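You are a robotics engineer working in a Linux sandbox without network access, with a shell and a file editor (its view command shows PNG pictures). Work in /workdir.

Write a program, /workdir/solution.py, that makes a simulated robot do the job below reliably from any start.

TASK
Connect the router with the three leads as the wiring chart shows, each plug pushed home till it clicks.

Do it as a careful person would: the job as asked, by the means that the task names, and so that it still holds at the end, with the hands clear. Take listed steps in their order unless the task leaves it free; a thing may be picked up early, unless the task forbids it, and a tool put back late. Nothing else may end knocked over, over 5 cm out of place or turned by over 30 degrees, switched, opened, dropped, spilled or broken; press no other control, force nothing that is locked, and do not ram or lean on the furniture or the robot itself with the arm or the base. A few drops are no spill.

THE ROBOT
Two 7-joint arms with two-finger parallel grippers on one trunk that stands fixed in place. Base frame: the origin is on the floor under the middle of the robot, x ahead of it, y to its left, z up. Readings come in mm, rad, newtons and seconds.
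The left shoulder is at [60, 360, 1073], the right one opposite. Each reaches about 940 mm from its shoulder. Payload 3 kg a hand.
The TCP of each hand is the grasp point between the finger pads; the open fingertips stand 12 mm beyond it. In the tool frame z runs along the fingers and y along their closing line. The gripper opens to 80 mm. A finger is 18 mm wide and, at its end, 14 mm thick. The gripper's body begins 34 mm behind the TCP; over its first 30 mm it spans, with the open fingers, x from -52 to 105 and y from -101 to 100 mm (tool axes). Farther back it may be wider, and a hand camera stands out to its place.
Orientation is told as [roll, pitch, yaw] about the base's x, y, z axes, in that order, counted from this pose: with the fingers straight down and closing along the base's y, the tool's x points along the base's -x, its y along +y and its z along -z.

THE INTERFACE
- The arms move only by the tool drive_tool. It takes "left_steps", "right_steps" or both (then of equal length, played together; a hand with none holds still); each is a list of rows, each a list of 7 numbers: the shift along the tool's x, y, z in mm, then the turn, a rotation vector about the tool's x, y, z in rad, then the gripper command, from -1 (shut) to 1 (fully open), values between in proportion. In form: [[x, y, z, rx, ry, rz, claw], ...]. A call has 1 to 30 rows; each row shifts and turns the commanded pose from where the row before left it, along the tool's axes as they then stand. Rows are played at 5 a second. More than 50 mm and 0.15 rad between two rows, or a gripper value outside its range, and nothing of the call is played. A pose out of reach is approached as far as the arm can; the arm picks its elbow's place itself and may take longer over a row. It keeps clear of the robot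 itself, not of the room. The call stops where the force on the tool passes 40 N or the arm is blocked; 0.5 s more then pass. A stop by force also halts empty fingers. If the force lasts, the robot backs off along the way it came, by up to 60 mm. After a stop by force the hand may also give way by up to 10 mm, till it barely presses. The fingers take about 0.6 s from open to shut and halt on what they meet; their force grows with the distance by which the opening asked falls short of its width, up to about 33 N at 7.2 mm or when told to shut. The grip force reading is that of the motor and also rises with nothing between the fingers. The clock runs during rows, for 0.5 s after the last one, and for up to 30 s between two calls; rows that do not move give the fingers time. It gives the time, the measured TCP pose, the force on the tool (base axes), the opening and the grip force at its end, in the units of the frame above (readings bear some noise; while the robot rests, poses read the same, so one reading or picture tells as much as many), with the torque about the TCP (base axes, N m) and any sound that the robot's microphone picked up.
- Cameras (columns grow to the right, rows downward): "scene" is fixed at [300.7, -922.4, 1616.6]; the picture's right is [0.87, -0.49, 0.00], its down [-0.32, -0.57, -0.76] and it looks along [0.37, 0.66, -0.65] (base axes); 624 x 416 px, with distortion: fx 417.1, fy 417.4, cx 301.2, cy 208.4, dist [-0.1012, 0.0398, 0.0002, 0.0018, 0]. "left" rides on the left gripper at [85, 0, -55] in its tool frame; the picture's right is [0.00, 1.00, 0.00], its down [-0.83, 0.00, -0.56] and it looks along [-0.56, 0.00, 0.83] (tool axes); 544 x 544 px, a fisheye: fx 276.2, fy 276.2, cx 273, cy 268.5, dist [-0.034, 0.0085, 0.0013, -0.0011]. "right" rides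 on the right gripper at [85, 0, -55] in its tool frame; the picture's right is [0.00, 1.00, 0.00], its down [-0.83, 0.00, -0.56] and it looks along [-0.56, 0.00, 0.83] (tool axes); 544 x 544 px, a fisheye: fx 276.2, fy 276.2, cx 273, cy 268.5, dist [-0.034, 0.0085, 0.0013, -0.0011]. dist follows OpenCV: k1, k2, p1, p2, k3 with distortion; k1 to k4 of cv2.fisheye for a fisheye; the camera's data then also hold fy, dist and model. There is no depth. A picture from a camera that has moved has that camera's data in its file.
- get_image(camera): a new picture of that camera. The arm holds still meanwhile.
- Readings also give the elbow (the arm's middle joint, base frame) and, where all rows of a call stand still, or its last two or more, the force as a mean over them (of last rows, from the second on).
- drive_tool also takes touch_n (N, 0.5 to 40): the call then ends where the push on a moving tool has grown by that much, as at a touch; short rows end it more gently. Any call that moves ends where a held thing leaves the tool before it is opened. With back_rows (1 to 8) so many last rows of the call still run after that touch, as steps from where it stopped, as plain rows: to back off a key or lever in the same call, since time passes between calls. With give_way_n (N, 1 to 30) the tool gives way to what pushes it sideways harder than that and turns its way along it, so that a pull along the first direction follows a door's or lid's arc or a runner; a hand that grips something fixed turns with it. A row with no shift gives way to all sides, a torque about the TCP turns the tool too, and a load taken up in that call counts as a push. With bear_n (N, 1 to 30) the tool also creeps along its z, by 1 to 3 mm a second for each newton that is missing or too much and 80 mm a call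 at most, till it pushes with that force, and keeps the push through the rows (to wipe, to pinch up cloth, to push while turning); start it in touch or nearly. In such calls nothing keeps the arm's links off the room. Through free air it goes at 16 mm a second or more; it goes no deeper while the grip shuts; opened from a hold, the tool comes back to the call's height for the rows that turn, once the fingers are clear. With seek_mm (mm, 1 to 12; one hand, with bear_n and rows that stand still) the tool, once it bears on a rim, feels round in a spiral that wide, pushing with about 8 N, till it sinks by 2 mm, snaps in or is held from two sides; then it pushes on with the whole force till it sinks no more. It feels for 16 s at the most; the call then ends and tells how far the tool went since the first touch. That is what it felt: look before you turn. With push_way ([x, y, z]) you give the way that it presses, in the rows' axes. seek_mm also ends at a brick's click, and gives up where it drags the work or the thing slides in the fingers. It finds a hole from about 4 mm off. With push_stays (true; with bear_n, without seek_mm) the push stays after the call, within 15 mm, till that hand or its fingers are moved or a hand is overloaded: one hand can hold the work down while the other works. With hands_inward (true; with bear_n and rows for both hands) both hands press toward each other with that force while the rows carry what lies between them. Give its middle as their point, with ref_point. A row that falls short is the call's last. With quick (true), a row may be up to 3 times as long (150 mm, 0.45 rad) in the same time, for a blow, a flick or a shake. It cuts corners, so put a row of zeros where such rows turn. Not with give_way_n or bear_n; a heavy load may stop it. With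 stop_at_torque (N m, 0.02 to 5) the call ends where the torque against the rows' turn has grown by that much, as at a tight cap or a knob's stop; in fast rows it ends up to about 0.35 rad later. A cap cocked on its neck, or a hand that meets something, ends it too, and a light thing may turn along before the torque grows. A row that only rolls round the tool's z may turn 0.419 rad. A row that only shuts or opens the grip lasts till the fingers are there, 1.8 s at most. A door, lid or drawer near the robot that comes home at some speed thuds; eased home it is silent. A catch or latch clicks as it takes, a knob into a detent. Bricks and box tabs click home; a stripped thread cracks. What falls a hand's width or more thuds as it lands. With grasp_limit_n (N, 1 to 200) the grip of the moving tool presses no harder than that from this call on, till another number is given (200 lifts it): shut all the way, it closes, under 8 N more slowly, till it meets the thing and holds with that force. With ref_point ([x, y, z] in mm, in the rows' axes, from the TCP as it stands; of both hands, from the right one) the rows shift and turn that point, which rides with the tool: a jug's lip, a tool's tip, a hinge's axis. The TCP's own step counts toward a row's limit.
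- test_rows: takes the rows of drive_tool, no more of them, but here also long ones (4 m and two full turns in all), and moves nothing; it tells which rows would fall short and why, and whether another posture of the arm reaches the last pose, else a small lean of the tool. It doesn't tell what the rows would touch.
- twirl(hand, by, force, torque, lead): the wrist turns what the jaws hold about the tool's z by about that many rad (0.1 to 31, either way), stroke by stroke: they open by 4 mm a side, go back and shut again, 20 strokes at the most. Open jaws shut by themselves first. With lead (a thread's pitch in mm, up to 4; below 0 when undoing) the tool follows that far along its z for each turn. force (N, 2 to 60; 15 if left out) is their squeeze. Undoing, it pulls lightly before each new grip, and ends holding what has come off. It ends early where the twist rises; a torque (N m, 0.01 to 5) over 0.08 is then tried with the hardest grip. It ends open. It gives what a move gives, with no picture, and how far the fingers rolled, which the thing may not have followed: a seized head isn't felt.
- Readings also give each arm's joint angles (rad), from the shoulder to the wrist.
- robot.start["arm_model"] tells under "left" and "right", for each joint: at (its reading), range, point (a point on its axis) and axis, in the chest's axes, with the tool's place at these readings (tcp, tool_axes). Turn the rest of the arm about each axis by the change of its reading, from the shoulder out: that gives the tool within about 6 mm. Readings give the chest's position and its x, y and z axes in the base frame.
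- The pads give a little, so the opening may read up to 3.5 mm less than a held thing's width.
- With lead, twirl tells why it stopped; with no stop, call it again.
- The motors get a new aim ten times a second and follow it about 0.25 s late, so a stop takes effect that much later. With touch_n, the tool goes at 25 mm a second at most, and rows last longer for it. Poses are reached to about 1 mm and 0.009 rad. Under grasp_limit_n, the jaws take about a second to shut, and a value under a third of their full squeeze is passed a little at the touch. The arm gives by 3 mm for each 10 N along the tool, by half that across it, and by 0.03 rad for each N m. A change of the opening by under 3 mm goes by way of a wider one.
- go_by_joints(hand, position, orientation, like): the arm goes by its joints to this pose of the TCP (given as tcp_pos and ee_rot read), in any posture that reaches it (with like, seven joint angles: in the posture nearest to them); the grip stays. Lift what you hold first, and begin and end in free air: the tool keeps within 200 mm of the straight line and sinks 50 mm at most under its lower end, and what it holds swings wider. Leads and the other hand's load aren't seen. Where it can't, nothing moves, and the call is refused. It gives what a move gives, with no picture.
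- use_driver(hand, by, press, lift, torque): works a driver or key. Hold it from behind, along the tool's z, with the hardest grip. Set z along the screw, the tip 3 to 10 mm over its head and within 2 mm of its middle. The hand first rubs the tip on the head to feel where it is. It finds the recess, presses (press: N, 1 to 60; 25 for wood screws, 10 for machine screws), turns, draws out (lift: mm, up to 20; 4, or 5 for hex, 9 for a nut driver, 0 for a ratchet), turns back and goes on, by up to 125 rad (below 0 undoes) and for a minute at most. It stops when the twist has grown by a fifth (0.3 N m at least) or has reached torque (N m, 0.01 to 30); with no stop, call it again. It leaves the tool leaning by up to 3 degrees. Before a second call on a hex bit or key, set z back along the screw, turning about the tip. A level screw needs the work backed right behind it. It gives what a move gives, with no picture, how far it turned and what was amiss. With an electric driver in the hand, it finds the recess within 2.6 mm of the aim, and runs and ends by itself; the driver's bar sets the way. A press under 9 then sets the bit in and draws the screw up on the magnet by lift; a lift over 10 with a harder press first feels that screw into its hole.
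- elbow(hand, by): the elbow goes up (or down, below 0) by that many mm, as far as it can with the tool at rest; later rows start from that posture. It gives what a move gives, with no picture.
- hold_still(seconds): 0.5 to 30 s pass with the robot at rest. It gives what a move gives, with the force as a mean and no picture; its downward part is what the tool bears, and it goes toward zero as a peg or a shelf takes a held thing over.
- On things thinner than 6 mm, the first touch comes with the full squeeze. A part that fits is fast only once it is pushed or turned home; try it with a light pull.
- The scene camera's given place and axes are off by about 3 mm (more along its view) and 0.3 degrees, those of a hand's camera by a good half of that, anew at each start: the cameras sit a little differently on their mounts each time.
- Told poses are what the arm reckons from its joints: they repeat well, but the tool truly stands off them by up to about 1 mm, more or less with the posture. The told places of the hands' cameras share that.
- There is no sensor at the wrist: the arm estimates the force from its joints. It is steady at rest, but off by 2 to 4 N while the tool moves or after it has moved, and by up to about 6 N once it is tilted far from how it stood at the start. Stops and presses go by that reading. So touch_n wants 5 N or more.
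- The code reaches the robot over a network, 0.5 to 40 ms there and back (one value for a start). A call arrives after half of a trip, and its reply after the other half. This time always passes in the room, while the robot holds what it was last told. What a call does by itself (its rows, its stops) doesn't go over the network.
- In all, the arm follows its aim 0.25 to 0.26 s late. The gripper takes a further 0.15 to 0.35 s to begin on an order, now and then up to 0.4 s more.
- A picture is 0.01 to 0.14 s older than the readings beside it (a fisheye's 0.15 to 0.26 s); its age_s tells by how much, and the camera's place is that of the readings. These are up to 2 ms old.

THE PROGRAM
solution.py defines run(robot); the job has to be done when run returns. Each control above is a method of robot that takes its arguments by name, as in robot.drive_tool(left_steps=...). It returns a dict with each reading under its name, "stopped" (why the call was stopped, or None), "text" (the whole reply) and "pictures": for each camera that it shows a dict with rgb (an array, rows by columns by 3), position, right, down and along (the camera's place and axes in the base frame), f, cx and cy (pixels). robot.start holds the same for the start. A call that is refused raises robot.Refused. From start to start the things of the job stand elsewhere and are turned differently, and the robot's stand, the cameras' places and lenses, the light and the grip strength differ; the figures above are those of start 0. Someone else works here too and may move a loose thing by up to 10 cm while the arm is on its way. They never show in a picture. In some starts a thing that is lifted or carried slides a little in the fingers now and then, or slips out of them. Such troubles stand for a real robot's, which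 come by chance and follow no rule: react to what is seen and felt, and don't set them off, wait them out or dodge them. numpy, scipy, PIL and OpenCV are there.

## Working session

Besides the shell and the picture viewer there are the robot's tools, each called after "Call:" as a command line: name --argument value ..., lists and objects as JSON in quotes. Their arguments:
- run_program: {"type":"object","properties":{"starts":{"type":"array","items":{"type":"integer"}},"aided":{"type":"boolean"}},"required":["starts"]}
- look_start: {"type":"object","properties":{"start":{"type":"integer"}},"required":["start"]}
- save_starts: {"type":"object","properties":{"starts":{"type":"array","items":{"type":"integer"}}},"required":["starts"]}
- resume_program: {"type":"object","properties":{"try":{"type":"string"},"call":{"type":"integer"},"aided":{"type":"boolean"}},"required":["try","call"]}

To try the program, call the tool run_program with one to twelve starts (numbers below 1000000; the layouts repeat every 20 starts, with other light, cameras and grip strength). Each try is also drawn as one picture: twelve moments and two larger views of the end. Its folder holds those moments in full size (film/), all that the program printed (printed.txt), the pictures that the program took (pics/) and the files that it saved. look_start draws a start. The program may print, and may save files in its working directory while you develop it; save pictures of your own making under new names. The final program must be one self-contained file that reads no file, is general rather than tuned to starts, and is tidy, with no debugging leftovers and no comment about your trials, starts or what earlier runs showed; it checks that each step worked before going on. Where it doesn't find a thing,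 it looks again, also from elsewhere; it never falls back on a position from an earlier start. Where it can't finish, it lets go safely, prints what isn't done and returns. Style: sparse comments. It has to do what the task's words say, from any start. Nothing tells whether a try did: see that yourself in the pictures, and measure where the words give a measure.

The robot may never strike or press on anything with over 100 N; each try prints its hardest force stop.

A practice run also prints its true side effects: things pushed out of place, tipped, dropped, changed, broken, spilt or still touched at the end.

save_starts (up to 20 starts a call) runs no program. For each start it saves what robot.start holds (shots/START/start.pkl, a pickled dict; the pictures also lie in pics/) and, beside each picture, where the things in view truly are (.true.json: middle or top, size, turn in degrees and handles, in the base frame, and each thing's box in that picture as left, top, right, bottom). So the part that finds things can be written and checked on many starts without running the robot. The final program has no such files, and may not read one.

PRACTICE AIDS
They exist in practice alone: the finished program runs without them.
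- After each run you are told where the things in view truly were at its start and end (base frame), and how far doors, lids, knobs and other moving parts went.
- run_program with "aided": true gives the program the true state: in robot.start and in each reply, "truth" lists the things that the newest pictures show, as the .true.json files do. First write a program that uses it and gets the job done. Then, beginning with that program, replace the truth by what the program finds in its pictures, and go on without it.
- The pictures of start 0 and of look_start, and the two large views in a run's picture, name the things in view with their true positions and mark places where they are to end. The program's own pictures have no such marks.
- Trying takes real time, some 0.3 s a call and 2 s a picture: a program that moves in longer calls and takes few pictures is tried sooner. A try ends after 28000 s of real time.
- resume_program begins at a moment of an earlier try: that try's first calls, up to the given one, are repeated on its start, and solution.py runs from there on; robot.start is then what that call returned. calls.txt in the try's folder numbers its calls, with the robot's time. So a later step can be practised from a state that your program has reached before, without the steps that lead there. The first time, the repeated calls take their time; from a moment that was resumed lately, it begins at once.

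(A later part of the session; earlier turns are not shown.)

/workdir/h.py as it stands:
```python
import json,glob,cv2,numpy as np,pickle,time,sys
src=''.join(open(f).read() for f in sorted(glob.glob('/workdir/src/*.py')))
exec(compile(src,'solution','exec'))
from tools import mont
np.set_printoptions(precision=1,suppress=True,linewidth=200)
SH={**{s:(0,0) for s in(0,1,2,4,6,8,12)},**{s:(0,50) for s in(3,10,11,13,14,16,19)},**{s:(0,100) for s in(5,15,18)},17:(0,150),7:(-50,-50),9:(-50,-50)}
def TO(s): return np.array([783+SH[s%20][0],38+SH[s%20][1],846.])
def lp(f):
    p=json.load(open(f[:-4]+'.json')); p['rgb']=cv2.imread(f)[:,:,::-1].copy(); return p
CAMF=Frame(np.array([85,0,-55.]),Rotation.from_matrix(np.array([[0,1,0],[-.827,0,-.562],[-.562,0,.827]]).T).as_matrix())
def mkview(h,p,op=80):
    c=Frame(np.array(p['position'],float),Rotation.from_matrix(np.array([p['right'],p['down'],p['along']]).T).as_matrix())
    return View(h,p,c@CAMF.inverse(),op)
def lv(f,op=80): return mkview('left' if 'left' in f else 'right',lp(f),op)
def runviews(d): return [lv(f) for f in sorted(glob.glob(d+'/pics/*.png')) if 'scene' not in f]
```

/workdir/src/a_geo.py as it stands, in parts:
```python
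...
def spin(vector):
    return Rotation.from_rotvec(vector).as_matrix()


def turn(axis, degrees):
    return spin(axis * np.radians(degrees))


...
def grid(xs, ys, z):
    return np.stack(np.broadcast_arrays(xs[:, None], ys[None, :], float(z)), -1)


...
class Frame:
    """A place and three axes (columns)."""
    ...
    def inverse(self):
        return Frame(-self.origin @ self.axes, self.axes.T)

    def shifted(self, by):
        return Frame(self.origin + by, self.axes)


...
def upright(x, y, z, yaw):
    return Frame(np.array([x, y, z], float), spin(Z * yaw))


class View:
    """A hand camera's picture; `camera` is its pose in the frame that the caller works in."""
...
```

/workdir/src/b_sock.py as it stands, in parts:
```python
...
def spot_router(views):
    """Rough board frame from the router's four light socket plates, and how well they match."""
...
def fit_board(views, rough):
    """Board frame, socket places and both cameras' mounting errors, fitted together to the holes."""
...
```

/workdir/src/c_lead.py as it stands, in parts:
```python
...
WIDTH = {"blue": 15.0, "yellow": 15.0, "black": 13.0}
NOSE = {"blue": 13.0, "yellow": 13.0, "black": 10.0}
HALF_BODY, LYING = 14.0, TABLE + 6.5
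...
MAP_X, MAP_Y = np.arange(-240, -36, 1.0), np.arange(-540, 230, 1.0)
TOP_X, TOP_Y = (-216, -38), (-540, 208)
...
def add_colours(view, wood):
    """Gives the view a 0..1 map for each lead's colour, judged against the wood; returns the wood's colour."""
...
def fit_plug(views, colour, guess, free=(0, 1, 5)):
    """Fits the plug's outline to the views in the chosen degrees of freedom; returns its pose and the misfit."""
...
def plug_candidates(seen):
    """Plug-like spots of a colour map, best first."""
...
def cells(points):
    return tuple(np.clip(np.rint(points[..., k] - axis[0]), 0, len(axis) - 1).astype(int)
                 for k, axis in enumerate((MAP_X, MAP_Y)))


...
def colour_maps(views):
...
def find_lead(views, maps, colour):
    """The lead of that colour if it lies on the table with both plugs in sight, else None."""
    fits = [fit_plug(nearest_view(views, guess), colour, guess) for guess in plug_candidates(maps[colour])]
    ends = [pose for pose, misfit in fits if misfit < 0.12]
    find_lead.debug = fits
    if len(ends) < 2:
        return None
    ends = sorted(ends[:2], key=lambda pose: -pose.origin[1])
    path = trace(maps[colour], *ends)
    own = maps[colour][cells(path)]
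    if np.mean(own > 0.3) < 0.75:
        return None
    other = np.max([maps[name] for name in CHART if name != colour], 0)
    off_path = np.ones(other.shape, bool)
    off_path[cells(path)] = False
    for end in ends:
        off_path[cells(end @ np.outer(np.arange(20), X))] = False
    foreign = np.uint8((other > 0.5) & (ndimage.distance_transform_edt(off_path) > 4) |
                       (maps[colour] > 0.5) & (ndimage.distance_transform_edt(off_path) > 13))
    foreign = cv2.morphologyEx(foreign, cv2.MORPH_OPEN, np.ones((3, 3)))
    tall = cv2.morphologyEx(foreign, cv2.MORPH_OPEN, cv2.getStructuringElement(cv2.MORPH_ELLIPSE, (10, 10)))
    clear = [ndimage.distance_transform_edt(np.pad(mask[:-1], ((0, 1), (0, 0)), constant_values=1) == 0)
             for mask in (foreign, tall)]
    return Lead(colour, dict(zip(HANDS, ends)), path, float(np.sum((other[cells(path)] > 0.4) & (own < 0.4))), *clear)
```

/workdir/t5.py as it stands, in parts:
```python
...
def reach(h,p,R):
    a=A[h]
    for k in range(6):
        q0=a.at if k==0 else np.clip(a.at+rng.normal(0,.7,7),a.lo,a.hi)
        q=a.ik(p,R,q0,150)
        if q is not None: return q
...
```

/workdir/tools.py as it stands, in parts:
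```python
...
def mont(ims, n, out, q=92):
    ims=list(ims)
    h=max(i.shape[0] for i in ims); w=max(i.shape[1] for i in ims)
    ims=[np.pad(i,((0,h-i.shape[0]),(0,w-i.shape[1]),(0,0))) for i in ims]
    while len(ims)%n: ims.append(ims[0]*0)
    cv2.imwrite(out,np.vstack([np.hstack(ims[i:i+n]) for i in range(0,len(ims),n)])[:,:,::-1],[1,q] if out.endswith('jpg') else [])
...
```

View /workdir/v/m.jpg

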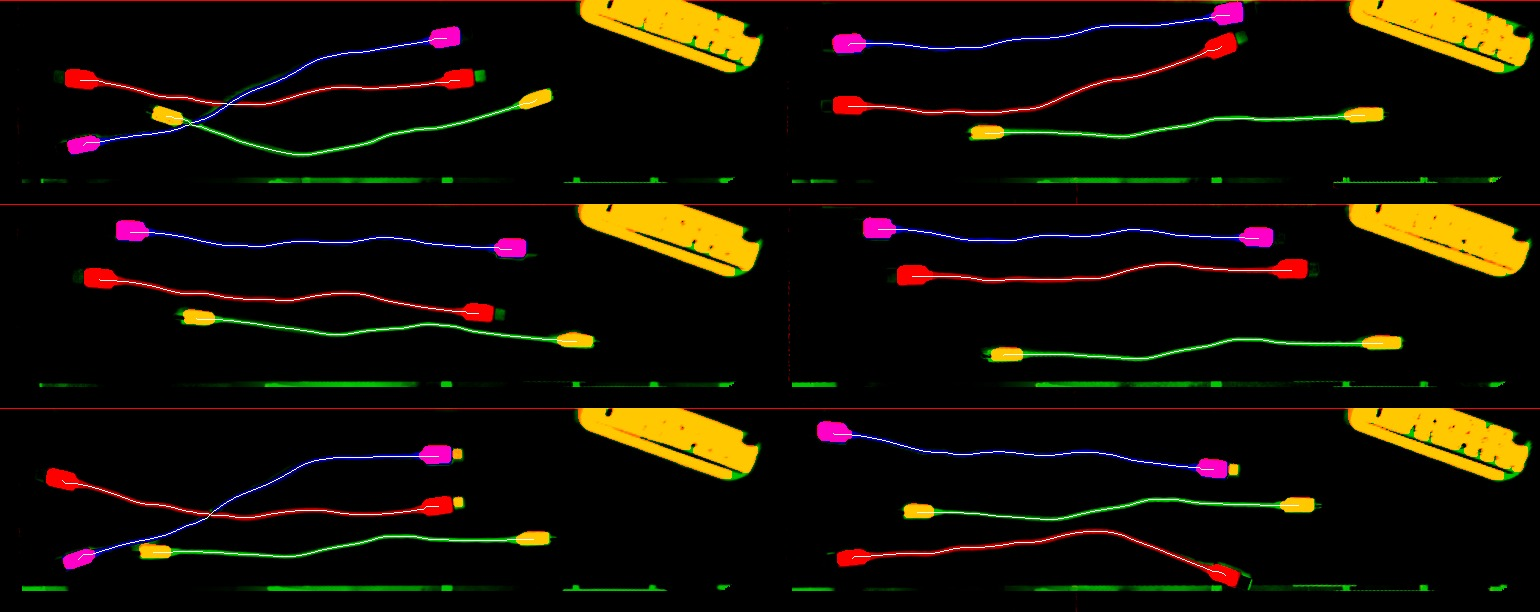

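```bash
cd /workdir && python3 - <<'E'
s=open('src/c_lead.py').read()
old=s[s.index("    off_path = np.ones(other.shape, bool)"):s.index("    foreign = cv2.morphologyEx")]
new='''    off_path = np.ones(other.shape, bool)
    off_path[cells(path)] = False
    gap = ndimage.distance_transform_edt(off_path)
    foreign = np.uint8((other > 0.5) & (gap > 4) | (maps[colour] > 0.5) & (gap > 13))
    foreign[MAP_X < TOP_X[0] + 2] = 0
    for end in ends:
        foreign[cells(end @ grid(np.arange(-14, 31, 0.5), np.arange(-8, 8.1, 0.5), 0))] = 0
'''
s=s.replace(old,new)
open('src/c_lead.py','w').write(s)
E
cat > src/d_arms.py <<'E'
class Trouble(Exception):
    """A step that did not work."""


def angle_between(first, second):
    return Rotation.from_matrix(first.axes.T @ second.axes).magnitude()


class Arms:
    """The robot, with poses and views in the board frame once that is known."""

    def __init__(self, robot):
        self.robot, self.state = robot, dict(robot.start)
        self.board = upright(0, 0, 0, 0)
        self.mounts = {hand: upright(0, 0, 0, 0) for hand in HANDS}
        self.opening = {hand: 80.0 for hand in HANDS}
        self.wood = {}

    def tool(self, hand):
        axes = Rotation.from_euler("xyz", self.state[hand + "_ee_rot"]).as_matrix() @ DOWN
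        return self.board.inverse() @ Frame(np.array(self.state[hand + "_tcp_pos"], float), axes)

    def width(self, hand):
        return self.state[hand + "_grip_width"]

    def raw_view(self, hand, picture=None):
        picture = picture or self.robot.get_image(camera=hand)["pictures"][hand]
        return View(hand, picture, self.board @ self.tool(hand), self.width(hand))

    def look(self, hand):
        view = self.raw_view(hand)
        view.camera = self.board.inverse() @ view.told @ self.mounts[hand]
        self.wood[hand] = add_colours(view, self.wood.get(hand))
        return view

    def rows(self, legs, step=40.0, swing=0.14):
        """Rows that take the hands through the legs, each leg a dict of hand to pose."""
        at = {hand: self.tool(hand) for leg in legs for hand in leg}
        rows = {hand + "_steps": [] for hand in at}
        for leg in legs:
            goals = {hand: at[hand].inverse() @ leg.get(hand, at[hand]) for hand in at}
            turns = {hand: Rotation.from_matrix(goal.axes).as_rotvec() for hand, goal in goals.items()}
            count = int(max(max(np.linalg.norm(goals[hand].origin) / step, np.linalg.norm(turns[hand]) / swing)
                            for hand in at)) + 1
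            for hand, goal in goals.items():
                for k in range(count):
                    row = np.r_[goal.origin @ spin(turns[hand] * k / count), turns[hand]] / count
                    rows[hand + "_steps"].append([*row.tolist(), self.opening[hand] / 40 - 1])
            at.update(leg)
        return rows

    def drive(self, **arguments):
        reply = self.robot.drive_tool(**arguments)
        self.state.update(reply)
        return reply

    def move(self, *legs, step=40.0, **options):
        rows = self.rows(legs, step)
        for first in range(0, len(next(iter(rows.values()))), 30):
            stopped = self.drive(**{key: part[first:first + 30] for key, part in rows.items()}, **options)["stopped"]
            if stopped:
                raise Trouble(stopped)
        for hand, goal in legs[-1].items():
            if self.miss(hand, goal) > 12 or angle_between(self.tool(hand), goal) > 0.12:
                raise Trouble(f"the {hand} hand fell short")

    def miss(self, hand, goal):
        return np.linalg.norm(self.tool(hand).origin - goal.origin)

    def lower(self, hand, goal, slack=2.5):
        """Goes the last stretch gently; a touch before its end is trouble."""
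        self.drive(**self.rows([{hand: goal}], step=12), touch_n=10)
        if self.miss(hand, goal) > slack:
            raise Trouble(f"the {hand} hand met something {self.miss(hand, goal):.0f} mm short")

    def grip(self, hand, opening):
        self.opening[hand] = opening
        self.drive(**{hand + "_steps": [[0, 0, 0, 0, 0, 0, opening / 40 - 1]] * 2})

    def reaches(self, *legs):
        rows = self.rows(legs, step=400, swing=1.0)
        return "fall short" not in self.robot.test_rows(**rows)["text"]


E
cat > src/e_job.py <<'E'
def slanted(degrees):
    """Tool axes over a plug that points along x: fingers leaning towards the nose, camera over the nose."""
    return turn(Y, -degrees) @ np.diag([1.0, -1.0, -1.0])


def heading(pose):
    return np.arctan2(pose.axes[1, 0], pose.axes[0, 0])


def facing(x, y, z, yaw=0, pitch=0):
    return Frame(np.array([x, y, z], float), turn(Z, yaw) @ turn(Y, -pitch) @ DOWN)


# Tool poses in the plug's frame, and for the rake in the frame of the fingertips' near edge.
GRASP = Frame(np.array([-4.0, 0, 10.0]), slanted(42))
RAISED = Frame(np.array([-14.0, 0, 35.0]), slanted(5))
PINCH = Frame(np.array([0, 0, 12.4]), slanted(0))
RAKE = Frame(turn(Y, -20) @ DOWN @ [-9, 0, -11.8], turn(Y, -20) @ DOWN)
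PLAY = 10.0
PALM = np.array([[x, y, z] for x in (-32, 32) for y in np.linspace(-104, 104, 27) for z in (-35, -60, -95)])
SURVEY = {"left": facing(-110, 130, 130), "right": facing(-110, -250, 130)}
ASIDE = {"left": facing(-180, 400, 170), "right": facing(-180, -480, 170)}
CALIBRATION = (((-60, 20, 85), -50, 8), ((-90, 0, 100), 35, 25), ((-45, -60, 70), 0, 8))
FRONT, LANE = -200.0, -160.0


def finger_room(room, tool_yaw_frame, colour, back, ahead):
    inner = WIDTH[colour] / 2 + 2
    across = np.arange(inner, inner + PLAY / 2 + 12.1, 1.0)
    return room[cells(tool_yaw_frame @ grid(np.arange(back, ahead + 0.1, 2.0), np.r_[across, -across], 0))].min()


def graspable(lead, plug):
    """Whether the slanted hand has room at this place of the plug."""
    x, y, z = ((plug @ GRASP) @ PALM).T
    if np.any((x > -35) & (z < 5) & (y > -318) & (y < 177)) or np.any((x > -10) & (z < 60)):
        return False
    return (finger_room(lead.clear_of_all, plug, lead.colour, -8, 2) >= 1.5 and
            finger_room(lead.clear_of_tall, plug, lead.colour, -15, 11) >= 1.5)


def swept_room(lead, plug, shift):
    """Least distance of other things from the way along which the plug would be raked."""
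    body = plug @ grid(np.arange(-22, 27, 3.0), np.array([-7.0, 0, 7.0]), 0)
    return min(lead.clear_of_all[cells(body - X * s)].min() for s in np.arange(min(8, shift), shift + 1, 4))


class Job:
    def __init__(self, robot):
        self.arms = Arms(robot)
        self.holes, self.held, self.filled = {}, {}, set()

    def locate_sockets(self):
        arms = self.arms
        views = [arms.raw_view(hand, arms.robot.start["pictures"][hand]) for hand in HANDS]
        for shift in (0, 130, -130, None):
            rough, score = spot_router(views)
            if score > 0.7:
                arms.board, views = rough, []
                for (x, y, z), yaw, pitch in CALIBRATION:
                    arms.move({hand: facing(x, -50 + SIDE[hand] * (180 + y), z, SIDE[hand] * yaw, pitch)
                               for hand in HANDS})
                    views += [arms.raw_view(hand) for hand in HANDS]
                arms.move(SURVEY)
                views += [arms.raw_view(hand) for hand in HANDS]
                fit = fit_board(views, rough)
                if fit:
                    arms.board, arms.mounts, self.holes = fit
                    return
            if shift is not None:
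                arms.board = upright(0, 0, 0, 0)
                arms.move({hand: facing(650, shift + SIDE[hand] * 170, 1080) for hand in HANDS})
                views = [arms.raw_view(hand) for hand in HANDS]
        raise Trouble("the sockets were not found")

    def survey(self, colours):
        arms = self.arms
        arms.opening = {hand: 80.0 for hand in HANDS}
        arms.move(SURVEY)
        views = [arms.look(hand) for hand in HANDS]
        maps = colour_maps(views)
        leads = [find_lead(views, maps, colour) for colour in colours]
        return sorted((lead for lead in leads if lead), key=lambda lead: (lead.covered > 1, lead.path[:, 0].mean()))

    def look_again(self, hand, colour, plug, within):
        """The plug's pose from a close look."""
        view = self.arms.look(hand)
        pose, misfit = fit_plug([view], colour, plug)
        if misfit > 0.1:
            guesses = plug_candidates(colour_maps([view])[colour])
            guess = min(guesses, key=lambda guess: np.linalg.norm(guess.origin - plug.origin), default=plug)
            pose, misfit = fit_plug([view], colour, guess)
        log("look", hand, pose.origin, np.degrees(heading(pose)), misfit, "moved", pose.origin - plug.origin)
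        if misfit > 0.1 or np.linalg.norm(pose.origin - plug.origin) > within:
            raise Trouble(f"the {colour} plug is no longer where it was")
        return pose

    def rake_stroke(self, lead, hand):
        """Where the fingertips go down behind the plug or its cable, and how far they then draw it."""
        plug = lead.plugs[hand]
        yaw = np.clip((heading(plug) % np.pi) - np.pi / 2, -0.35, 0.35)
        edge = upright(*plug.origin[:2], TABLE + 7, yaw) @ upright(WIDTH[lead.colour] / 2 + 3, 0, 0, 0)
        if edge.origin[0] + 14 * abs(np.sin(yaw)) < -49:
            square = upright(*plug.origin, SIDE[hand] * np.pi / 2)
            shifts = [shift for shift in np.arange(6, plug.origin[0] - FRONT, 3.0)
                      if graspable(lead, square.shifted(-X * shift)) and swept_room(lead, plug, shift) > 2]
            if shifts:
                wanted = max(plug.origin[0] - LANE, shifts[0] + 6)
                return edge, min(shifts, key=lambda shift: abs(shift - wanted)) + 3
            return None
        path = lead.path[::SIDE[hand]]
        for k in range(45, len(path) // 2):
            behind = path[k - 16:k + 16, 0].max() + 6
            if behind < -62:
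                return upright(behind, path[k, 1], TABLE + 2, 0), 35.0
        return None

    def rake(self, lead, strokes):
        arms = self.arms
        for hand in strokes:
            arms.opening[hand] = 0.0
        arms.move({hand: (strokes[hand][0] @ RAKE).shifted(Z * 45) if hand in strokes else ASIDE[hand]
                   for hand in HANDS})
        for hand, (edge, _) in strokes.items():
            plug = self.look_again(hand, lead.colour, lead.plugs[hand], 6)
            arms.lower(hand, (edge @ RAKE).shifted(plug.origin - lead.plugs[hand].origin))
        ends = {hand: upright(*(edge.origin - X * way), 0) @ RAKE for hand, (edge, way) in strokes.items()}
        arms.move(ends, step=15)
        back = {hand: end.shifted([6, 0, 2]) for hand, end in ends.items()}
        arms.move(back, {hand: pose.shifted(Z * 60) for hand, pose in back.items()})

    def pinchable(self, lead, plug):
        x, y, _ = ((plug @ PINCH) @ PALM).T
        if any(np.any((x > -10) & (np.abs(y - SOCKETS[name]) < 130)) for name in self.filled):
            return False
        return finger_room(lead.clear_of_tall, plug, lead.colour, -9, 9) >= 1

    def free_place(self, lead, hand):
        """The nearest place with room for the grasp that the cable lets the plug reach."""
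        plug, other = lead.plugs[hand].origin, lead.plugs[HANDS[hand == "left"]].origin
        places = [upright(x, y, LYING, SIDE[hand] * np.pi / 2) for x in np.arange(FRONT, -144, 4)
                  for y in plug[1] + np.arange(-80, 81, 8) if y < TOP_Y[1] - 25]
        span = np.linalg.norm(plug - other)
        for place in sorted(places, key=lambda place: np.linalg.norm(place.origin - plug) +
                            2 * abs(np.linalg.norm(place.origin - other) - span)):
            body = lead.clear_of_all[cells(place @ grid(np.arange(-24, 28, 3.0), np.array([-6.0, 6.0]), 0))]
            if body.min() > 2 and all(graspable(lead, place.shifted(X * dx)) for dx in (-4, 0, 4)):
                return place
        return None

    def shift_plug(self, lead, hand, place):
        arms, colour = self.arms, lead.colour
        arms.opening[hand] = WIDTH[colour] + PLAY
        arms.move({**ASIDE, hand: (lead.plugs[hand] @ PINCH).shifted(Z * 45)})
        pinch = self.look_again(hand, colour, lead.plugs[hand], 6) @ PINCH
        arms.lower(hand, pinch)
        self.close_on(hand, colour)
        goal = place @ PINCH
        arms.move({hand: pinch.shifted(Z * 18)}, {hand: goal.shifted(Z * 18)}, {hand: goal.shifted(Z)}, step=20)
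        self.release(hand)

    def close_on(self, hand, colour):
        self.arms.grip(hand, 0.0)
        if abs(self.arms.width(hand) - WIDTH[colour] + 0.7) > 1.2:
            self.release(hand)
            raise Trouble(f"the {hand} hand did not get the {colour} plug squarely")

    def release(self, hand):
        arms = self.arms
        arms.grip(hand, 26.0)
        self.held.pop(hand, None)
        arms.move({hand: arms.tool(hand) @ upright(0, 0, -60, 0)})

    def make_room(self, lead):
        """Moves one or both plugs towards a place where they can be grasped."""
        cramped = [hand for hand in HANDS if not graspable(lead, lead.plugs[hand])]
        strokes = {hand: stroke for hand in cramped if (stroke := self.rake_stroke(lead, hand))}
        log("cramped", cramped, {hand: (edge.origin, way) for hand, (edge, way) in strokes.items()})
        if len(strokes) == 2 and strokes["left"][0].origin[1] - strokes["right"][0].origin[1] < 300:
            del strokes[min(strokes, key=lambda hand: strokes[hand][1])]
        if strokes:
            return self.rake(lead, strokes)
        for hand in cramped:
            place = self.pinchable(lead, lead.plugs[hand]) and self.free_place(lead, hand)
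            if place:
                log("shift", hand, place.origin)
                return self.shift_plug(lead, hand, place)
        raise Trouble(f"no room to grasp the {lead.colour} lead")

    def pick_up(self, lead):
        arms, colour = self.arms, lead.colour
        for hand, within in (("left", 6), ("right", 60)):
            plug = lead.plugs[hand]
            arms.opening[hand] = WIDTH[colour] + PLAY
            waiting = {"right": (lead.plugs["right"] @ RAISED).shifted(Z * 50)}
            arms.move({**waiting, hand: (plug @ GRASP).shifted(Z * 35)})
            seen = self.look_again(hand, colour, plug, within)
            if np.linalg.norm(seen.origin - plug.origin) > 4 and not graspable(lead, seen):
                raise Trouble(f"no room to grasp the {colour} lead")
            arms.move({hand: (seen @ GRASP).shifted(Z * 18)})
            arms.lower(hand, seen @ GRASP)
            self.close_on(hand, colour)
            self.held[hand] = seen.inverse() @ arms.tool(hand)
            arms.move({hand: (seen @ GRASP).shifted(Z * 10)}, {hand: seen @ RAISED}, step=20)
            self.check_hold(hand, colour)

    def check_hold(self, hand, colour):
        arms = self.arms
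        expected = arms.tool(hand) @ self.held[hand].inverse()
        pose, misfit = fit_plug([arms.look(hand)], colour, expected, free=(0, 1, 2, 4))
        off = expected.inverse() @ pose
        log("hold", hand, arms.width(hand), off.origin, np.degrees(Rotation.from_matrix(off.axes).as_rotvec()), misfit)

    def seated(self, name):
        return Frame(self.holes[name] + Z * HALF_BODY, np.array([-Z, -Y, -X]).T)

    def insert(self, hand, colour, name):
        arms = self.arms
        home = self.seated(name) @ self.held[hand]
        arms.move({hand: home.shifted(Z * 28)})
        self.check_hold(hand, colour)
        arms.move({hand: home.shifted(Z * (NOSE[colour] + 5))})
        way = (-Z @ arms.tool(hand).axes).tolist()
        reply = arms.drive(**{hand + "_steps": [[0, 0, 0, 0, 0, 0, -1]] * 3}, bear_n=20, seek_mm=6, push_way=way)
        off = arms.tool(hand).origin - home.origin
        log("insert", hand, name, off, reply.get("heard"))
        if off[2] > 3:
            raise Trouble(f"the {colour} plug did not go into {name}")
        self.filled.add(name)
        self.release(hand)

    def connect(self, lead):
        arms, colour = self.arms, lead.colour
        first, second = CHART[colour]
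        self.pick_up(lead)
        waiting = upright(-163, SOCKETS[first] - 258, 34, np.radians(-114)) @ Frame(np.zeros(3), slanted(-5))
        arms.move({"left": (self.seated(first) @ GRASP).shifted([-70, 0, 42]), "right": waiting})
        self.insert("left", colour, first)
        arms.move({"left": facing(-180, SOCKETS[second] + 380, 170, pitch=20)})
        arms.move({"right": (self.seated(second) @ GRASP).shifted([-70, 0, 42])})
        self.insert("right", colour, second)
        arms.move({"right": facing(-150, SOCKETS[second] - 120, 130, pitch=20)})

    def run(self):
        self.locate_sockets()
        log("board", self.arms.board.origin, fit_board.debug[:2])
        for _ in range(20):
            todo = [colour for colour, names in CHART.items() if not self.filled.issuperset(names)]
            if not todo:
                break
            leads = self.survey(todo)
            log("leads", [(lead.colour, lead.covered, [p.origin[:2] for p in lead.plugs.values()]) for lead in leads])
            lead = leads[0]
            try:
                if all(graspable(lead, plug) for plug in lead.plugs.values()):
                    self.connect(lead)
                else:
                    self.make_room(lead)
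            except Trouble as trouble:
                print("trouble:", trouble)
                if self.held or "no room" in str(trouble):
                    for hand in HANDS:
                        self.arms.look(hand)
                    return
                self.arms.move({hand: self.arms.tool(hand).shifted(Z * 60) for hand in HANDS})
        self.arms.move(SURVEY)
        for hand in HANDS:
            self.arms.look(hand)


def run(robot):
    Job(robot).run()
E
cat > dbg.py <<'E'


np.set_printoptions(precision=1, suppress=True, linewidth=250)
_LOG = {'n': 0, 't': 0}
def log(*a):
    with open('log.txt', 'a') as f:
        print('%3d %5.1f' % (_LOG['n'], _LOG['t']), *[round(float(x), 3) if isinstance(x, (float, np.floating)) else x for x in a], file=f)
class _Spy:
    def __init__(s, r): s._r = r; s.start = r.start; s.Refused = r.Refused
    def __getattr__(s, k):
        fn = getattr(s._r, k)
        def call(**kw):
            rep = fn(**kw); _LOG['n'] += 1; _LOG['t'] = rep.get('time', _LOG['t'])
            if k == 'test_rows': log('   .test', rep['text'][:150])
            elif k != 'get_image':
                hs = [h for h in HANDS if h + '_steps' in kw or kw.get('hand') == h]
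                log('   .' + k[:5], {a: b for a, b in kw.items() if 'steps' not in a and a != 'push_way'} or '', *[f"{h[0]} {rep[h+'_tcp_pos']} w{rep[h+'_grip_width']} F{rep[h+'_ft_force']}" for h in hs], 'STOP ' + str(rep['stopped']) if rep['stopped'] else '', 'HEARD ' + str(rep['heard']) if rep.get('heard') else '')
            t = rep.get('truth')
            if t and k == 'get_image':
                t = t['things'] if isinstance(t, dict) else t
                log('   .truth', kw['camera'], ' '.join(f"{x['name'][:3]}{[int(c) for c in x['centre']]}y{x['yaw']:.0f}t{x['tilt']}" for x in sorted(t, key=lambda x: x['name']) if 'plug' in x['name'] or 'remote' in x['name']))
            return rep
        return call
_run = run
def run(robot):
    _run(_Spy(robot))
E
cat > build.sh <<'E'
cd /workdir; cat src/*.py > solution.py; [ "$1" = final ] || cat dbg.py >> solution.py; python3 -c "import ast;ast.parse(open('solution.py').read())"; wc -l solution.py
E
sh build.sh
```

```text
762 solution.py
```

Call:
run_program --starts '[0,7,1]' --aided true

```text
start 0: the program ran to its end; ended at 167 s after 124 calls; force stops 0; side effects: none; picture: runs/009_start0/film.png
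truly, at the start (base frame, mm): blue lead middle [694.0, -12.0, 803.0]; blue plug middle [697.0, 180.0, 806.0], turned -1.0 degrees; blue plug middle [692.0, -205.0, 806.0], turned 179.0 degrees; yellow lead middle [598.0, 0.0, 803.0]; yellow plug middle [603.0, 193.0, 806.0], turned -1.0 degrees; yellow plug middle [594.0, -192.0, 806.0], turned 179.0 degrees; black lead middle [621.0, -152.0, 803.0]; black plug middle [632.0, 38.0, 806.0], turned -3.0 degrees; black plug middle [610.0, -343.0, 806.0], turned 177.0 degrees
truly, at the end (base frame, mm): blue lead middle [783.0, 120.0, 962.0]; blue plug middle [782.0, 169.0, 859.0], turned 90.0 degrees; blue plug middle [782.0, 86.0, 859.0], turned 90.0 degrees; yellow lead middle [787.0, -59.0, 954.0]; yellow plug middle [783.0, 38.0, 859.0], turned 90.0 degrees; yellow plug middle [783.0, -143.0, 859.0], turned 90.0 degrees; black lead middle [785.0, -153.0, 955.0]; black plug middle [783.0, -58.0, 860.0], turned 90.0 degrees; black plug middle [783.0, -235.0, 860.0], turned 90.0 degrees; remote control middle [720.0, -400.0, 809.0], turned 160.0 degrees; folded blue t-shirt middle [652.0, 509.0, 771.0], turned -89.0 degrees; wiring chart middle [884.0, -555.0, 933.0], turned -90.0 degrees; folded blue t-shirt middle [655.0, 513.0, 750.0], turned -91.0 degrees; top sideboard drawer middle [712.0, -450.0, 630.0], slid to 0.0 (shut 0.0, open 308.0)
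truly, parts that move: top sideboard drawer slides from 0 (shut) to 308 (open) mm: 0 at the start, 0 to 0 on the way, 0 at the end; left sideboard door turns from 0 (shut) to 108 (open) degrees: 0 at the start, 0 to 0 on the way, 0 at the end; middle sideboard drawer slides from 0 (shut) to 308 (open) mm: 0 at the start, 0 to 0 on the way, 0 at the end; yellow spray button slides from 0 (shut) to 5 (open) mm: -0 at the start, -0 to -0 on the way, -0 at the end

start 7: the program ran to its end; ended at 239 s after 174 calls; force stops 0; side effects: none; picture: runs/009_start7/film.png
truly, at the start (base frame, mm): blue lead middle [660.0, -44.0, 803.0]; blue plug middle [654.0, 148.0, 806.0], turned 2.0 degrees; blue plug middle [666.0, -236.0, 806.0], turned -178.0 degrees; yellow lead middle [614.0, -65.0, 803.0]; yellow plug middle [597.0, 127.0, 806.0], turned 5.0 degrees; yellow plug middle [630.0, -256.0, 806.0], turned -175.0 degrees; black lead middle [569.0, -184.0, 803.0]; black plug middle [566.0, 7.0, 806.0], turned 1.0 degrees; black plug middle [573.0, -375.0, 806.0], turned -179.0 degrees; remote control middle [670.0, -450.0, 809.0], turned 160.0 degrees
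truly, at the end (base frame, mm): blue lead middle [738.0, 69.0, 962.0]; blue plug middle [733.0, 119.0, 858.0], turned 91.0 degrees; blue plug middle [733.0, 36.0, 858.0], turned 90.0 degrees; yellow lead middle [735.0, -109.0, 954.0]; yellow plug middle [733.0, -12.0, 859.0], turned 89.0 degrees; yellow plug middle [733.0, -193.0, 858.0], turned 90.0 degrees; black lead middle [737.0, -204.0, 955.0]; black plug middle [732.0, -108.0, 860.0], turned 90.0 degrees; black plug middle [733.0, -285.0, 860.0], turned 90.0 degrees; remote control middle [670.0, -450.0, 809.0], turned 160.0 degrees; folded blue t-shirt middle [602.0, 458.0, 771.0], turned -89.0 degrees; wiring chart middle [834.0, -605.0, 933.0], turned -90.0 degrees; folded blue t-shirt middle [605.0, 462.0, 750.0], turned -91.0 degrees; top sideboard drawer middle [662.0, -500.0, 630.0], slid to 0.0 (shut 0.0, open 308.0)
truly, parts that move: top sideboard drawer slides from 0 (shut) to 308 (open) mm: 0 at the start, 0 to 0 on the way, 0 at the end; left sideboard door turns from 0 (shut) to 108 (open) degrees: 0 at the start, 0 to 0 on the way, 0 at the end; yellow spray button slides from 0 (shut) to 5 (open) mm: -0 at the start, -0 to -0 on the way, -0 at the end
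trouble: the left hand met something 5 mm short
trouble: the left hand met something 3 mm short

start 1: the program ran to its end; ended at 79 s after 60 calls; force stops 0; side effects: none; picture: runs/009_start1/film.png
truly, at the start (base frame, mm): blue lead middle [658.0, 3.0, 804.0]; blue plug middle [601.0, 186.0, 806.0], turned 12.0 degrees; blue plug middle [708.0, -181.0, 806.0], turned -171.0 degrees; yellow lead middle [654.0, -2.0, 803.0]; yellow plug middle [667.0, 189.0, 806.0], turned -7.0 degrees; yellow plug middle [666.0, -194.0, 806.0], turned -172.0 degrees; black lead middle [611.0, -84.0, 803.0]; black plug middle [630.0, 101.0, 807.0], turned -17.0 degrees; black plug middle [646.0, -269.0, 806.0], turned -161.0 degrees; remote control middle [720.0, -400.0, 809.0], turned 160.0 degrees
truly, at the end (base frame, mm): blue lead middle [657.0, 3.0, 805.0]; blue plug middle [601.0, 187.0, 806.0], turned 14.0 degrees; blue plug middle [708.0, -181.0, 806.0], turned -170.0 degrees; yellow lead middle [654.0, -2.0, 803.0]; yellow plug middle [667.0, 189.0, 806.0], turned -7.0 degrees; yellow plug middle [666.0, -194.0, 806.0], turned -172.0 degrees; black lead middle [789.0, -154.0, 955.0]; black plug middle [783.0, -58.0, 860.0], turned 90.0 degrees; black plug middle [783.0, -235.0, 860.0], turned 91.0 degrees; remote control middle [720.0, -400.0, 809.0], turned 160.0 degrees; folded blue t-shirt middle [652.0, 509.0, 771.0], turned -89.0 degrees; wiring chart middle [884.0, -555.0, 933.0], turned -90.0 degrees; folded blue t-shirt middle [655.0, 513.0, 750.0], turned -91.0 degrees; top sideboard drawer middle [712.0, -450.0, 630.0], slid to 0.0 (shut 0.0, open 308.0)
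truly, parts that move: top sideboard drawer slides from 0 (shut) to 308 (open) mm: 0 at the start, 0 to 0 on the way, 0 at the end; yellow spray button slides from 0 (shut) to 5 (open) mm: -0 at the start, -0 to -0 on the way, -0 at the end; left sideboard door turns from 0 (shut) to 108 (open) degrees: 0 at the start, 0 to 0 on the way, 0 at the end
trouble: no room to grasp the blue lead
```

```bash
cd /workdir && ls runs/009_start7 && grep -v '   \.' runs/009_start7/log.txt | cut -c1-220; echo; grep -v '   \.' runs/009_start0/log.txt | cut -c1-220; echo;  grep -v '   \.' runs/009_start1/log.txt | cut -c1-220
```

```text
calls.txt
film
film.png
log.txt
pics
printed.txt
solution.py
 12  13.5 board [733.8 -14.2 847. ] (np.float64(0.8020832158644045), array([4, 4, 3, 3, 3, 4, 4]))
 15  15.5 leads [('black', 0.0, [array([-168.7,   18.5]), array([-159.4, -361.8])]), ('yellow', 0.0, [array([-137.4,  138.3]), array([-102.6, -242.2])]), ('blue', 0.0, [array([-79.9, 159.8]), array([ -66.5, -222.5])])]
 17  21.2 look left [-169.6   20.9  -39.5] 90.242 0.013 moved [-0.9  2.5  0. ]
 22  26.4 hold left 12.5 [0. 0. 0.] [0. 0. 0.] 1.0
 24  28.2 look right [-159.7 -363.4  -39.5] -89.264 0.009 moved [-0.3 -1.5  0. ]
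 29  33.5 hold right 12.5 [0. 0. 0.] [0. 0. 0.] 1.0
 32  37.9 hold left 12.5 [0. 0. 0.] [0. 0. 0.] 1.0
 34  44.1 insert left POWER [-2.7  2.3 -1.1] snap
 40  52.4 hold right 12.5 [0. 0. 0.] [0. 0. 0.] 1.0
 42  57.1 insert right OUT [-1.4  1.  -0.4] snap
 48  63.1 leads [('yellow', 0.0, [array([-137.5,  138.1]), array([-102.5, -242.5])]), ('blue', 0.0, [array([-79.8, 159.7]), array([ -66.5, -222.8])])]
 48  63.1 cramped ['left', 'right'] {'left': (array([-127.,  139.,  -39.]), np.float64(27.0)), 'right': (array([ -92.1, -241.5,  -39. ]), np.float64(60.0))}
 50  66.4 look left [-138.2  138.9  -39.5] 95.319 0.003 moved [-0.7  0.9  0. ]
 52  68.9 look right [-102.4 -242.   -39.5] -84.358 0.012 moved [0.2 0.5 0. ]
 58  76.3 leads [('yellow', 0.0, [array([-168.9,  132.6]), array([-162.5, -234.7])]), ('blue', 0.0, [array([-79.9, 158.9]), array([ -67. , -222.9])])]
 60  80.5 look left [-168.   133.5  -39.5] 108.461 0.03 moved [0.9 0.8 0. ]
 65  85.7 hold left 14.5 [0. 0. 0.] [0. 0. 0.] 1.0
 67  88.2 look right [-163.1 -239.1  -39.5] -108.419 0.002 moved [-0.7 -4.4  0. ]
 72  93.9 hold right 14.5 [-0.8  1.9 -3.8] [ 0.   3.5 -0. ] 0.01
 75  97.9 hold left 14.5 [0. 0. 0.] [0. 0. 0.] 1.0
 77 104.8 insert left LAN 1 [-1.2  2.   0.8] snap
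 83 113.6 hold right 14.5 [-1.8  1.4 -7.7] [ 0.  -1.3 -0. ] 0.008
 85 120.8 insert right media LAN [-2.   2.3 -0.5] snap
 91 127.9 leads [('blue', 0.0, [array([-79.3, 159.6]), array([ -66.8, -222.3])])]
 91 127.9 cramped ['left', 'right'] {'left': (array([-68.8, 159.8, -39. ]), np.float64(84.0)), 'right': (array([ -56.3, -222. ,  -39. ]), np.float64(96.0))}
 93 131.2 look left [-80.4 160.  -39.5] 92.017 0.001 moved [-1.1  0.5  0. ]
 95 133.7 look right [ -66.7 -222.4  -39.5] -88.535 0.004 moved [ 0.1 -0.   0. ]
101 141.2 leads [('blue', 0.0, [array([-160.6,  138.8]), array([-152.7, -197.3])])]
101 141.2 cramped ['right'] {'right': (array([-142.8, -200.9,  -39. ]), np.float64(15.0))}
103 144.3 look right [-154.6 -198.1  -39.5] -127.147 0.017 moved [-1.9 -0.8  0. ]
109 151.3 leads [('blue', 0.0, [array([-158.5,  139. ]), array([-173.3, -195.8])])]
109 151.3 cramped ['left', 'right'] {'left': (array([-148.6,  142.6,  -39. ]), np.float64(15.0)), 'right': (array([-163.4, -199.4,  -39. ]), np.float64(15.0))}
111 153.6 look left [-158.9  140.   -39.5] 128.971 0.02 moved [-0.4  1.   0. ]
116 159.1 leads [('blue', 0.0, [array([-160.2,  140.1]), array([-172.9, -194.5])])]
116 159.1 cramped ['right'] {'right': (array([-163.1, -198.1,  -39. ]), np.float64(15.0))}
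118 161.9 look right [-173.7 -195.3  -39.5] -129.586 0.018 moved [-0.8 -0.7  0. ]
124 168.9 leads [('blue', 0.0, [array([-158.6,  141. ]), array([-193.1, -190.4])])]
124 168.9 cramped ['left', 'right'] {'left': (array([-148.7,  144.6,  -39. ]), np.float64(15.0))}
126 172.0 look left [-158.6  139.9  -39.5] 126.69 0.015 moved [-0.  -1.1  0. ]
131 177.4 leads [('blue', 0.0, [array([-161.6,  140.1]), array([-193., -189.])])]
131 177.4 cramped ['right'] {}
131 177.4 shift right [-184.  -189.   -39.5]
133 181.4 look right [-190.9 -186.1  -39.5] -134.621 0.06 moved [2.1 2.9 0. ]
141 193.2 leads [('blue', 0.0, [array([-151.7,  180.4]), array([-182.1, -197. ])])]
143 196.8 look left [-152.3  179.7  -39.5] 102.707 0.001 moved [-0.6 -0.7  0. ]
148 202.1 hold left 14.5 [0. 0. 0.] [0. 0. 0.] 1.0
150 203.7 look right [-184.5 -199.5  -39.5] -103.642 0.005 moved [-2.4 -2.5  0. ]
155 209.7 hold right 14.5 [-1.6  1.5 -5.1] [ 0.  -1.1 -0. ] 0.002
158 213.8 hold left 14.5 [0. 0. 0.] [0. 0. 0.] 1.0
160 218.0 insert left modem LAN [-2.1  1.1 -0.3] snap
166 226.5 hold right 14.5 [-1.   2.3 -4.7] [-0.   2.7 -0. ] 0.0
168 231.7 insert right WAN [-1.4  2.2 -1. ] snap

 12  14.3 board [782.3  37.6 845.7] (np.float64(0.32393882085141473), array([4, 4, 3, 2, 3, 4, 4]))
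 15  15.7 leads [('yellow', 0.0, [array([-179.2,  151.5]), array([-189. , -226.7])]), ('black', 0.0, [array([-150.2,   -1. ]), array([-172.7, -379.3])]), ('blue', 0.0, [array([-85.2, 139.6]), array([ -90.4, -240.4])])]
 17  20.7 look left [-179.8  154.1  -39.5] 86.707 0.007 moved [-0.6  2.6  0. ]
 22  25.7 hold left 14.3 [0. 0. 0.] [0. 0. 0.] 1.0
 24  27.4 look right [-188.7 -230.3  -39.5] -91.184 0.026 moved [ 0.3 -3.6  0. ]
 29  32.5 hold right 14.3 [0. 0. 0.] [0. 0. 0.] 1.0
 32  36.7 hold left 14.3 [0. 0. 0.] [0. 0. 0.] 1.0
 34  41.9 insert left LAN 1 [ 0.2  0.2 -0.3] snap
 40  50.1 hold right 14.3 [0. 0. 0.] [0. 0. 0.] 1.0
 42  55.1 insert right media LAN [ 0.1 -0.5 -0.1] snap
 48  61.0 leads [('black', 0.0, [array([-150.4,    0.5]), array([-172.6, -379.1])]), ('blue', 0.0, [array([-85.6, 140.6]), array([ -90.6, -240.3])])]
 50  66.1 look left [-150.3    1.8  -39.5] 85.349 0.045 moved [0.  1.3 0. ]
 55  71.3 hold left 12.3 [0. 0. 0.] [0. 0. 0.] 1.0
 57  73.0 look right [-173.9 -384.3  -39.5] -93.247 0.007 moved [-1.3 -5.2  0. ]
 62  78.4 hold right 12.3 [0. 0. 0.] [0. 0. 0.] 1.0
 65  82.9 hold left 12.3 [0. 0. 0.] [0. 0. 0.] 1.0
 67  87.5 insert left POWER [ 0.3  0.8 -0.8] snap
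 73  96.4 hold right 12.3 [0. 0. 0.] [0. 0. 0.] 1.0
 75 101.2 insert right OUT [ 0.2 -0.9 -1.8] snap
 81 109.8 leads [('blue', 0.0, [array([-85.9, 140.6]), array([ -91. , -240.5])])]
 81 109.8 cramped ['left', 'right'] {'left': (array([-75.4, 140.4, -39. ]), np.float64(78.0)), 'right': (array([ -80.5, -240.5,  -39. ]), np.float64(72.0))}
 83 112.4 look left [-86.8 140.8 -39.5] 89.222 0.016 moved [-0.9  0.2  0. ]
 85 114.9 look right [ -91.6 -240.   -39.5] -91.124 0.005 moved [-0.6  0.5  0. ]
 91 122.5 leads [('blue', 0.0, [array([-163.2,  123.6]), array([-160.9, -223.5])])]
 93 126.9 look left [-164.6  124.1  -39.5] 122.593 0.003 moved [-1.4  0.4  0. ]
 98 132.1 hold left 14.3 [0. 0. 0.] [0. 0. 0.] 1.0
100 133.7 look right [-162.4 -227.3  -39.5] -122.374 0.004 moved [-1.5 -3.8  0. ]
105 138.9 hold right 14.3 [0. 0. 0.] [0. 0. 0.] 1.0
108 142.4 hold left 14.3 [0. 0. 0.] [0. 0. 0.] 1.0
110 147.6 insert left modem LAN [-0.4  1.   0.4] snap
116 155.8 hold right 14.3 [0. 0. 0.] [0. 0. 0.] 1.0
118 160.3 insert right WAN [ 0.1  1.3 -0.2] snap

 12  12.0 board [781.5  37.8 848.4] (np.float64(1.3097577787559445), array([4, 4, 3, 3, 3, 3, 4]))
 15  13.2 leads [('black', 0.0, [array([-151. ,   62.6]), array([-135. , -305.2])]), ('yellow', 6.0, [array([-114.9,  146.9]), array([-114.8, -228.5])]), ('blue', 2.0, [array([-179.3,  144.8]), array([ -73.1, -215.8])])]
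 15  13.2 cramped ['left'] {}
 15  13.2 shift left [-200.    54.6  -39.5]
 17  18.9 look left [-153.1   65.3  -39.5] 71.711 0.078 moved [-2.1  2.7  0. ]
 25  29.3 leads [('black', 0.0, [array([-199.4,   53.9]), array([-133.5, -316.2])]), ('blue', 0.0, [array([-179.9,  145.2]), array([ -73.6, -216.4])]), ('yellow', 6.0, [array([-115.5,  146. ]), array([-115.4, -229.1])])]
 27  34.9 look left [-201.3   56.4  -39.5] 87.817 0.012 moved [-1.9  2.5  0. ]
 32  40.0 hold left 12.2 [0. 0. 0.] [0. 0. 0.] 1.0
 34  41.8 look right [-135.8 -319.4  -39.5] -72.157 0.004 moved [-2.3 -3.2  0. ]
 39  47.0 hold right 12.5 [0. 0. 0.] [0. 0. 0.] 1.0
 42  52.6 hold left 12.2 [0. 0. 0.] [0. 0. 0.] 1.0
 44  58.0 insert left POWER [-1.6  0.  -2.6] snap
 50  65.9 hold right 12.5 [0. 0. 0.] [0. 0. 0.] 1.0
 52  71.7 insert right OUT [-3.1 -0.6 -0.2] snap
 58  76.9 leads [('blue', 0.0, [array([-178.8,  145.5]), array([ -72.9, -215.6])]), ('yellow', 6.0, [array([-114.1,  146.6]), array([-114.8, -228.4])])]
 58  76.9 cramped ['right'] {}
```

View /workdir/runs/009_start7/film.png

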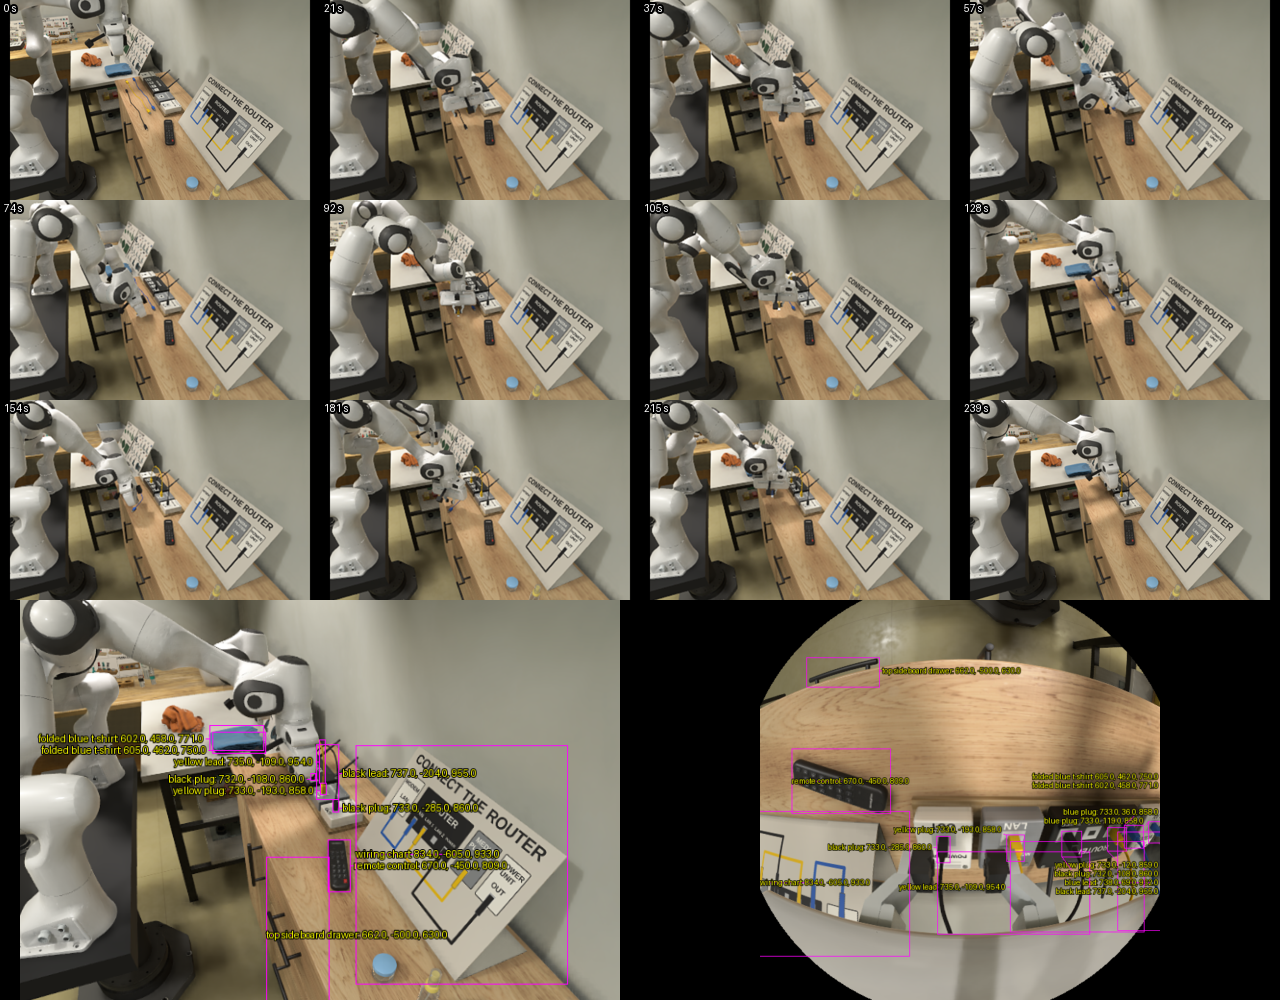

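```bash
cd /workdir && for s in 0 7 1; do ls -l --time-style=full-iso runs/009_start$s | awk '{print $7,$9}' | tr '\n' ' '; echo; done; ls runs/009_start7/pics/*.png | xargs -n1 basename | tr '\n' ' '; cat > t12.py <<'E'
from h import *
d='runs/009_start7/pics/'
import os
fs=[d+f for f in ('017_left.png','022_left.png','032_left.png','040_right.png','060_left.png','065_left.png','075_left.png','083_right.png','148_left.png','155_right.png','158_left.png','166_right.png')]
ims=[cv2.resize(lp(f)['rgb'][230:470,150:400],None,fx=2,fy=2,interpolation=cv2.INTER_CUBIC) for f in fs if os.path.exists(f)]
mont(ims,4,'v/m.jpg')
E
python3 t12.py
```

```text
  00:00:00.000000000 calls.txt 09:02:55.749983308 film 00:00:00.000000000 film.png 09:02:31.913984379 log.txt 09:02:31.897253185 pics 08:55:38.838161598 printed.txt 08:55:37.212091627 solution.py 
  00:00:00.000000000 calls.txt 09:05:14.141977093 film 00:00:00.000000000 film.png 09:04:57.553977838 log.txt 09:04:57.541131650 pics 09:02:18.953984961 printed.txt 08:55:37.116818893 solution.py 
  00:00:00.000000000 calls.txt 08:58:42.977994660 film 00:00:00.000000000 film.png 08:58:29.325995273 log.txt 08:58:29.313377078 pics 08:58:24.557995487 printed.txt 08:55:36.156666728 solution.py 
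000_left.png 000_right.png 000_scene.png 003_left.png 004_right.png 006_left.png 007_right.png 009_left.png 010_right.png 013_left.png 014_right.png 016_left.png 017_right.png 020_left.png 026_left.png 028_right.png 034_right.png 038_left.png 048_right.png 057_left.png 058_right.png 060_left.png 063_right.png 069_left.png 070_right.png 073_left.png 079_left.png 081_right.png 087_right.png 091_left.png 101_right.png 110_left.png 111_right.png 113_left.png 115_right.png 121_left.png 122_right.png 125_right.png 130_left.png 131_right.png 134_left.png 138_left.png 139_right.png 142_right.png 147_left.png 148_right.png 151_left.png 155_left.png 156_right.png 159_right.png 167_left.png 168_right.png 170_left.png 175_left.png 178_right.png 183_right.png 186_left.png 196_right.png 204_left.png 205_right.png 
```

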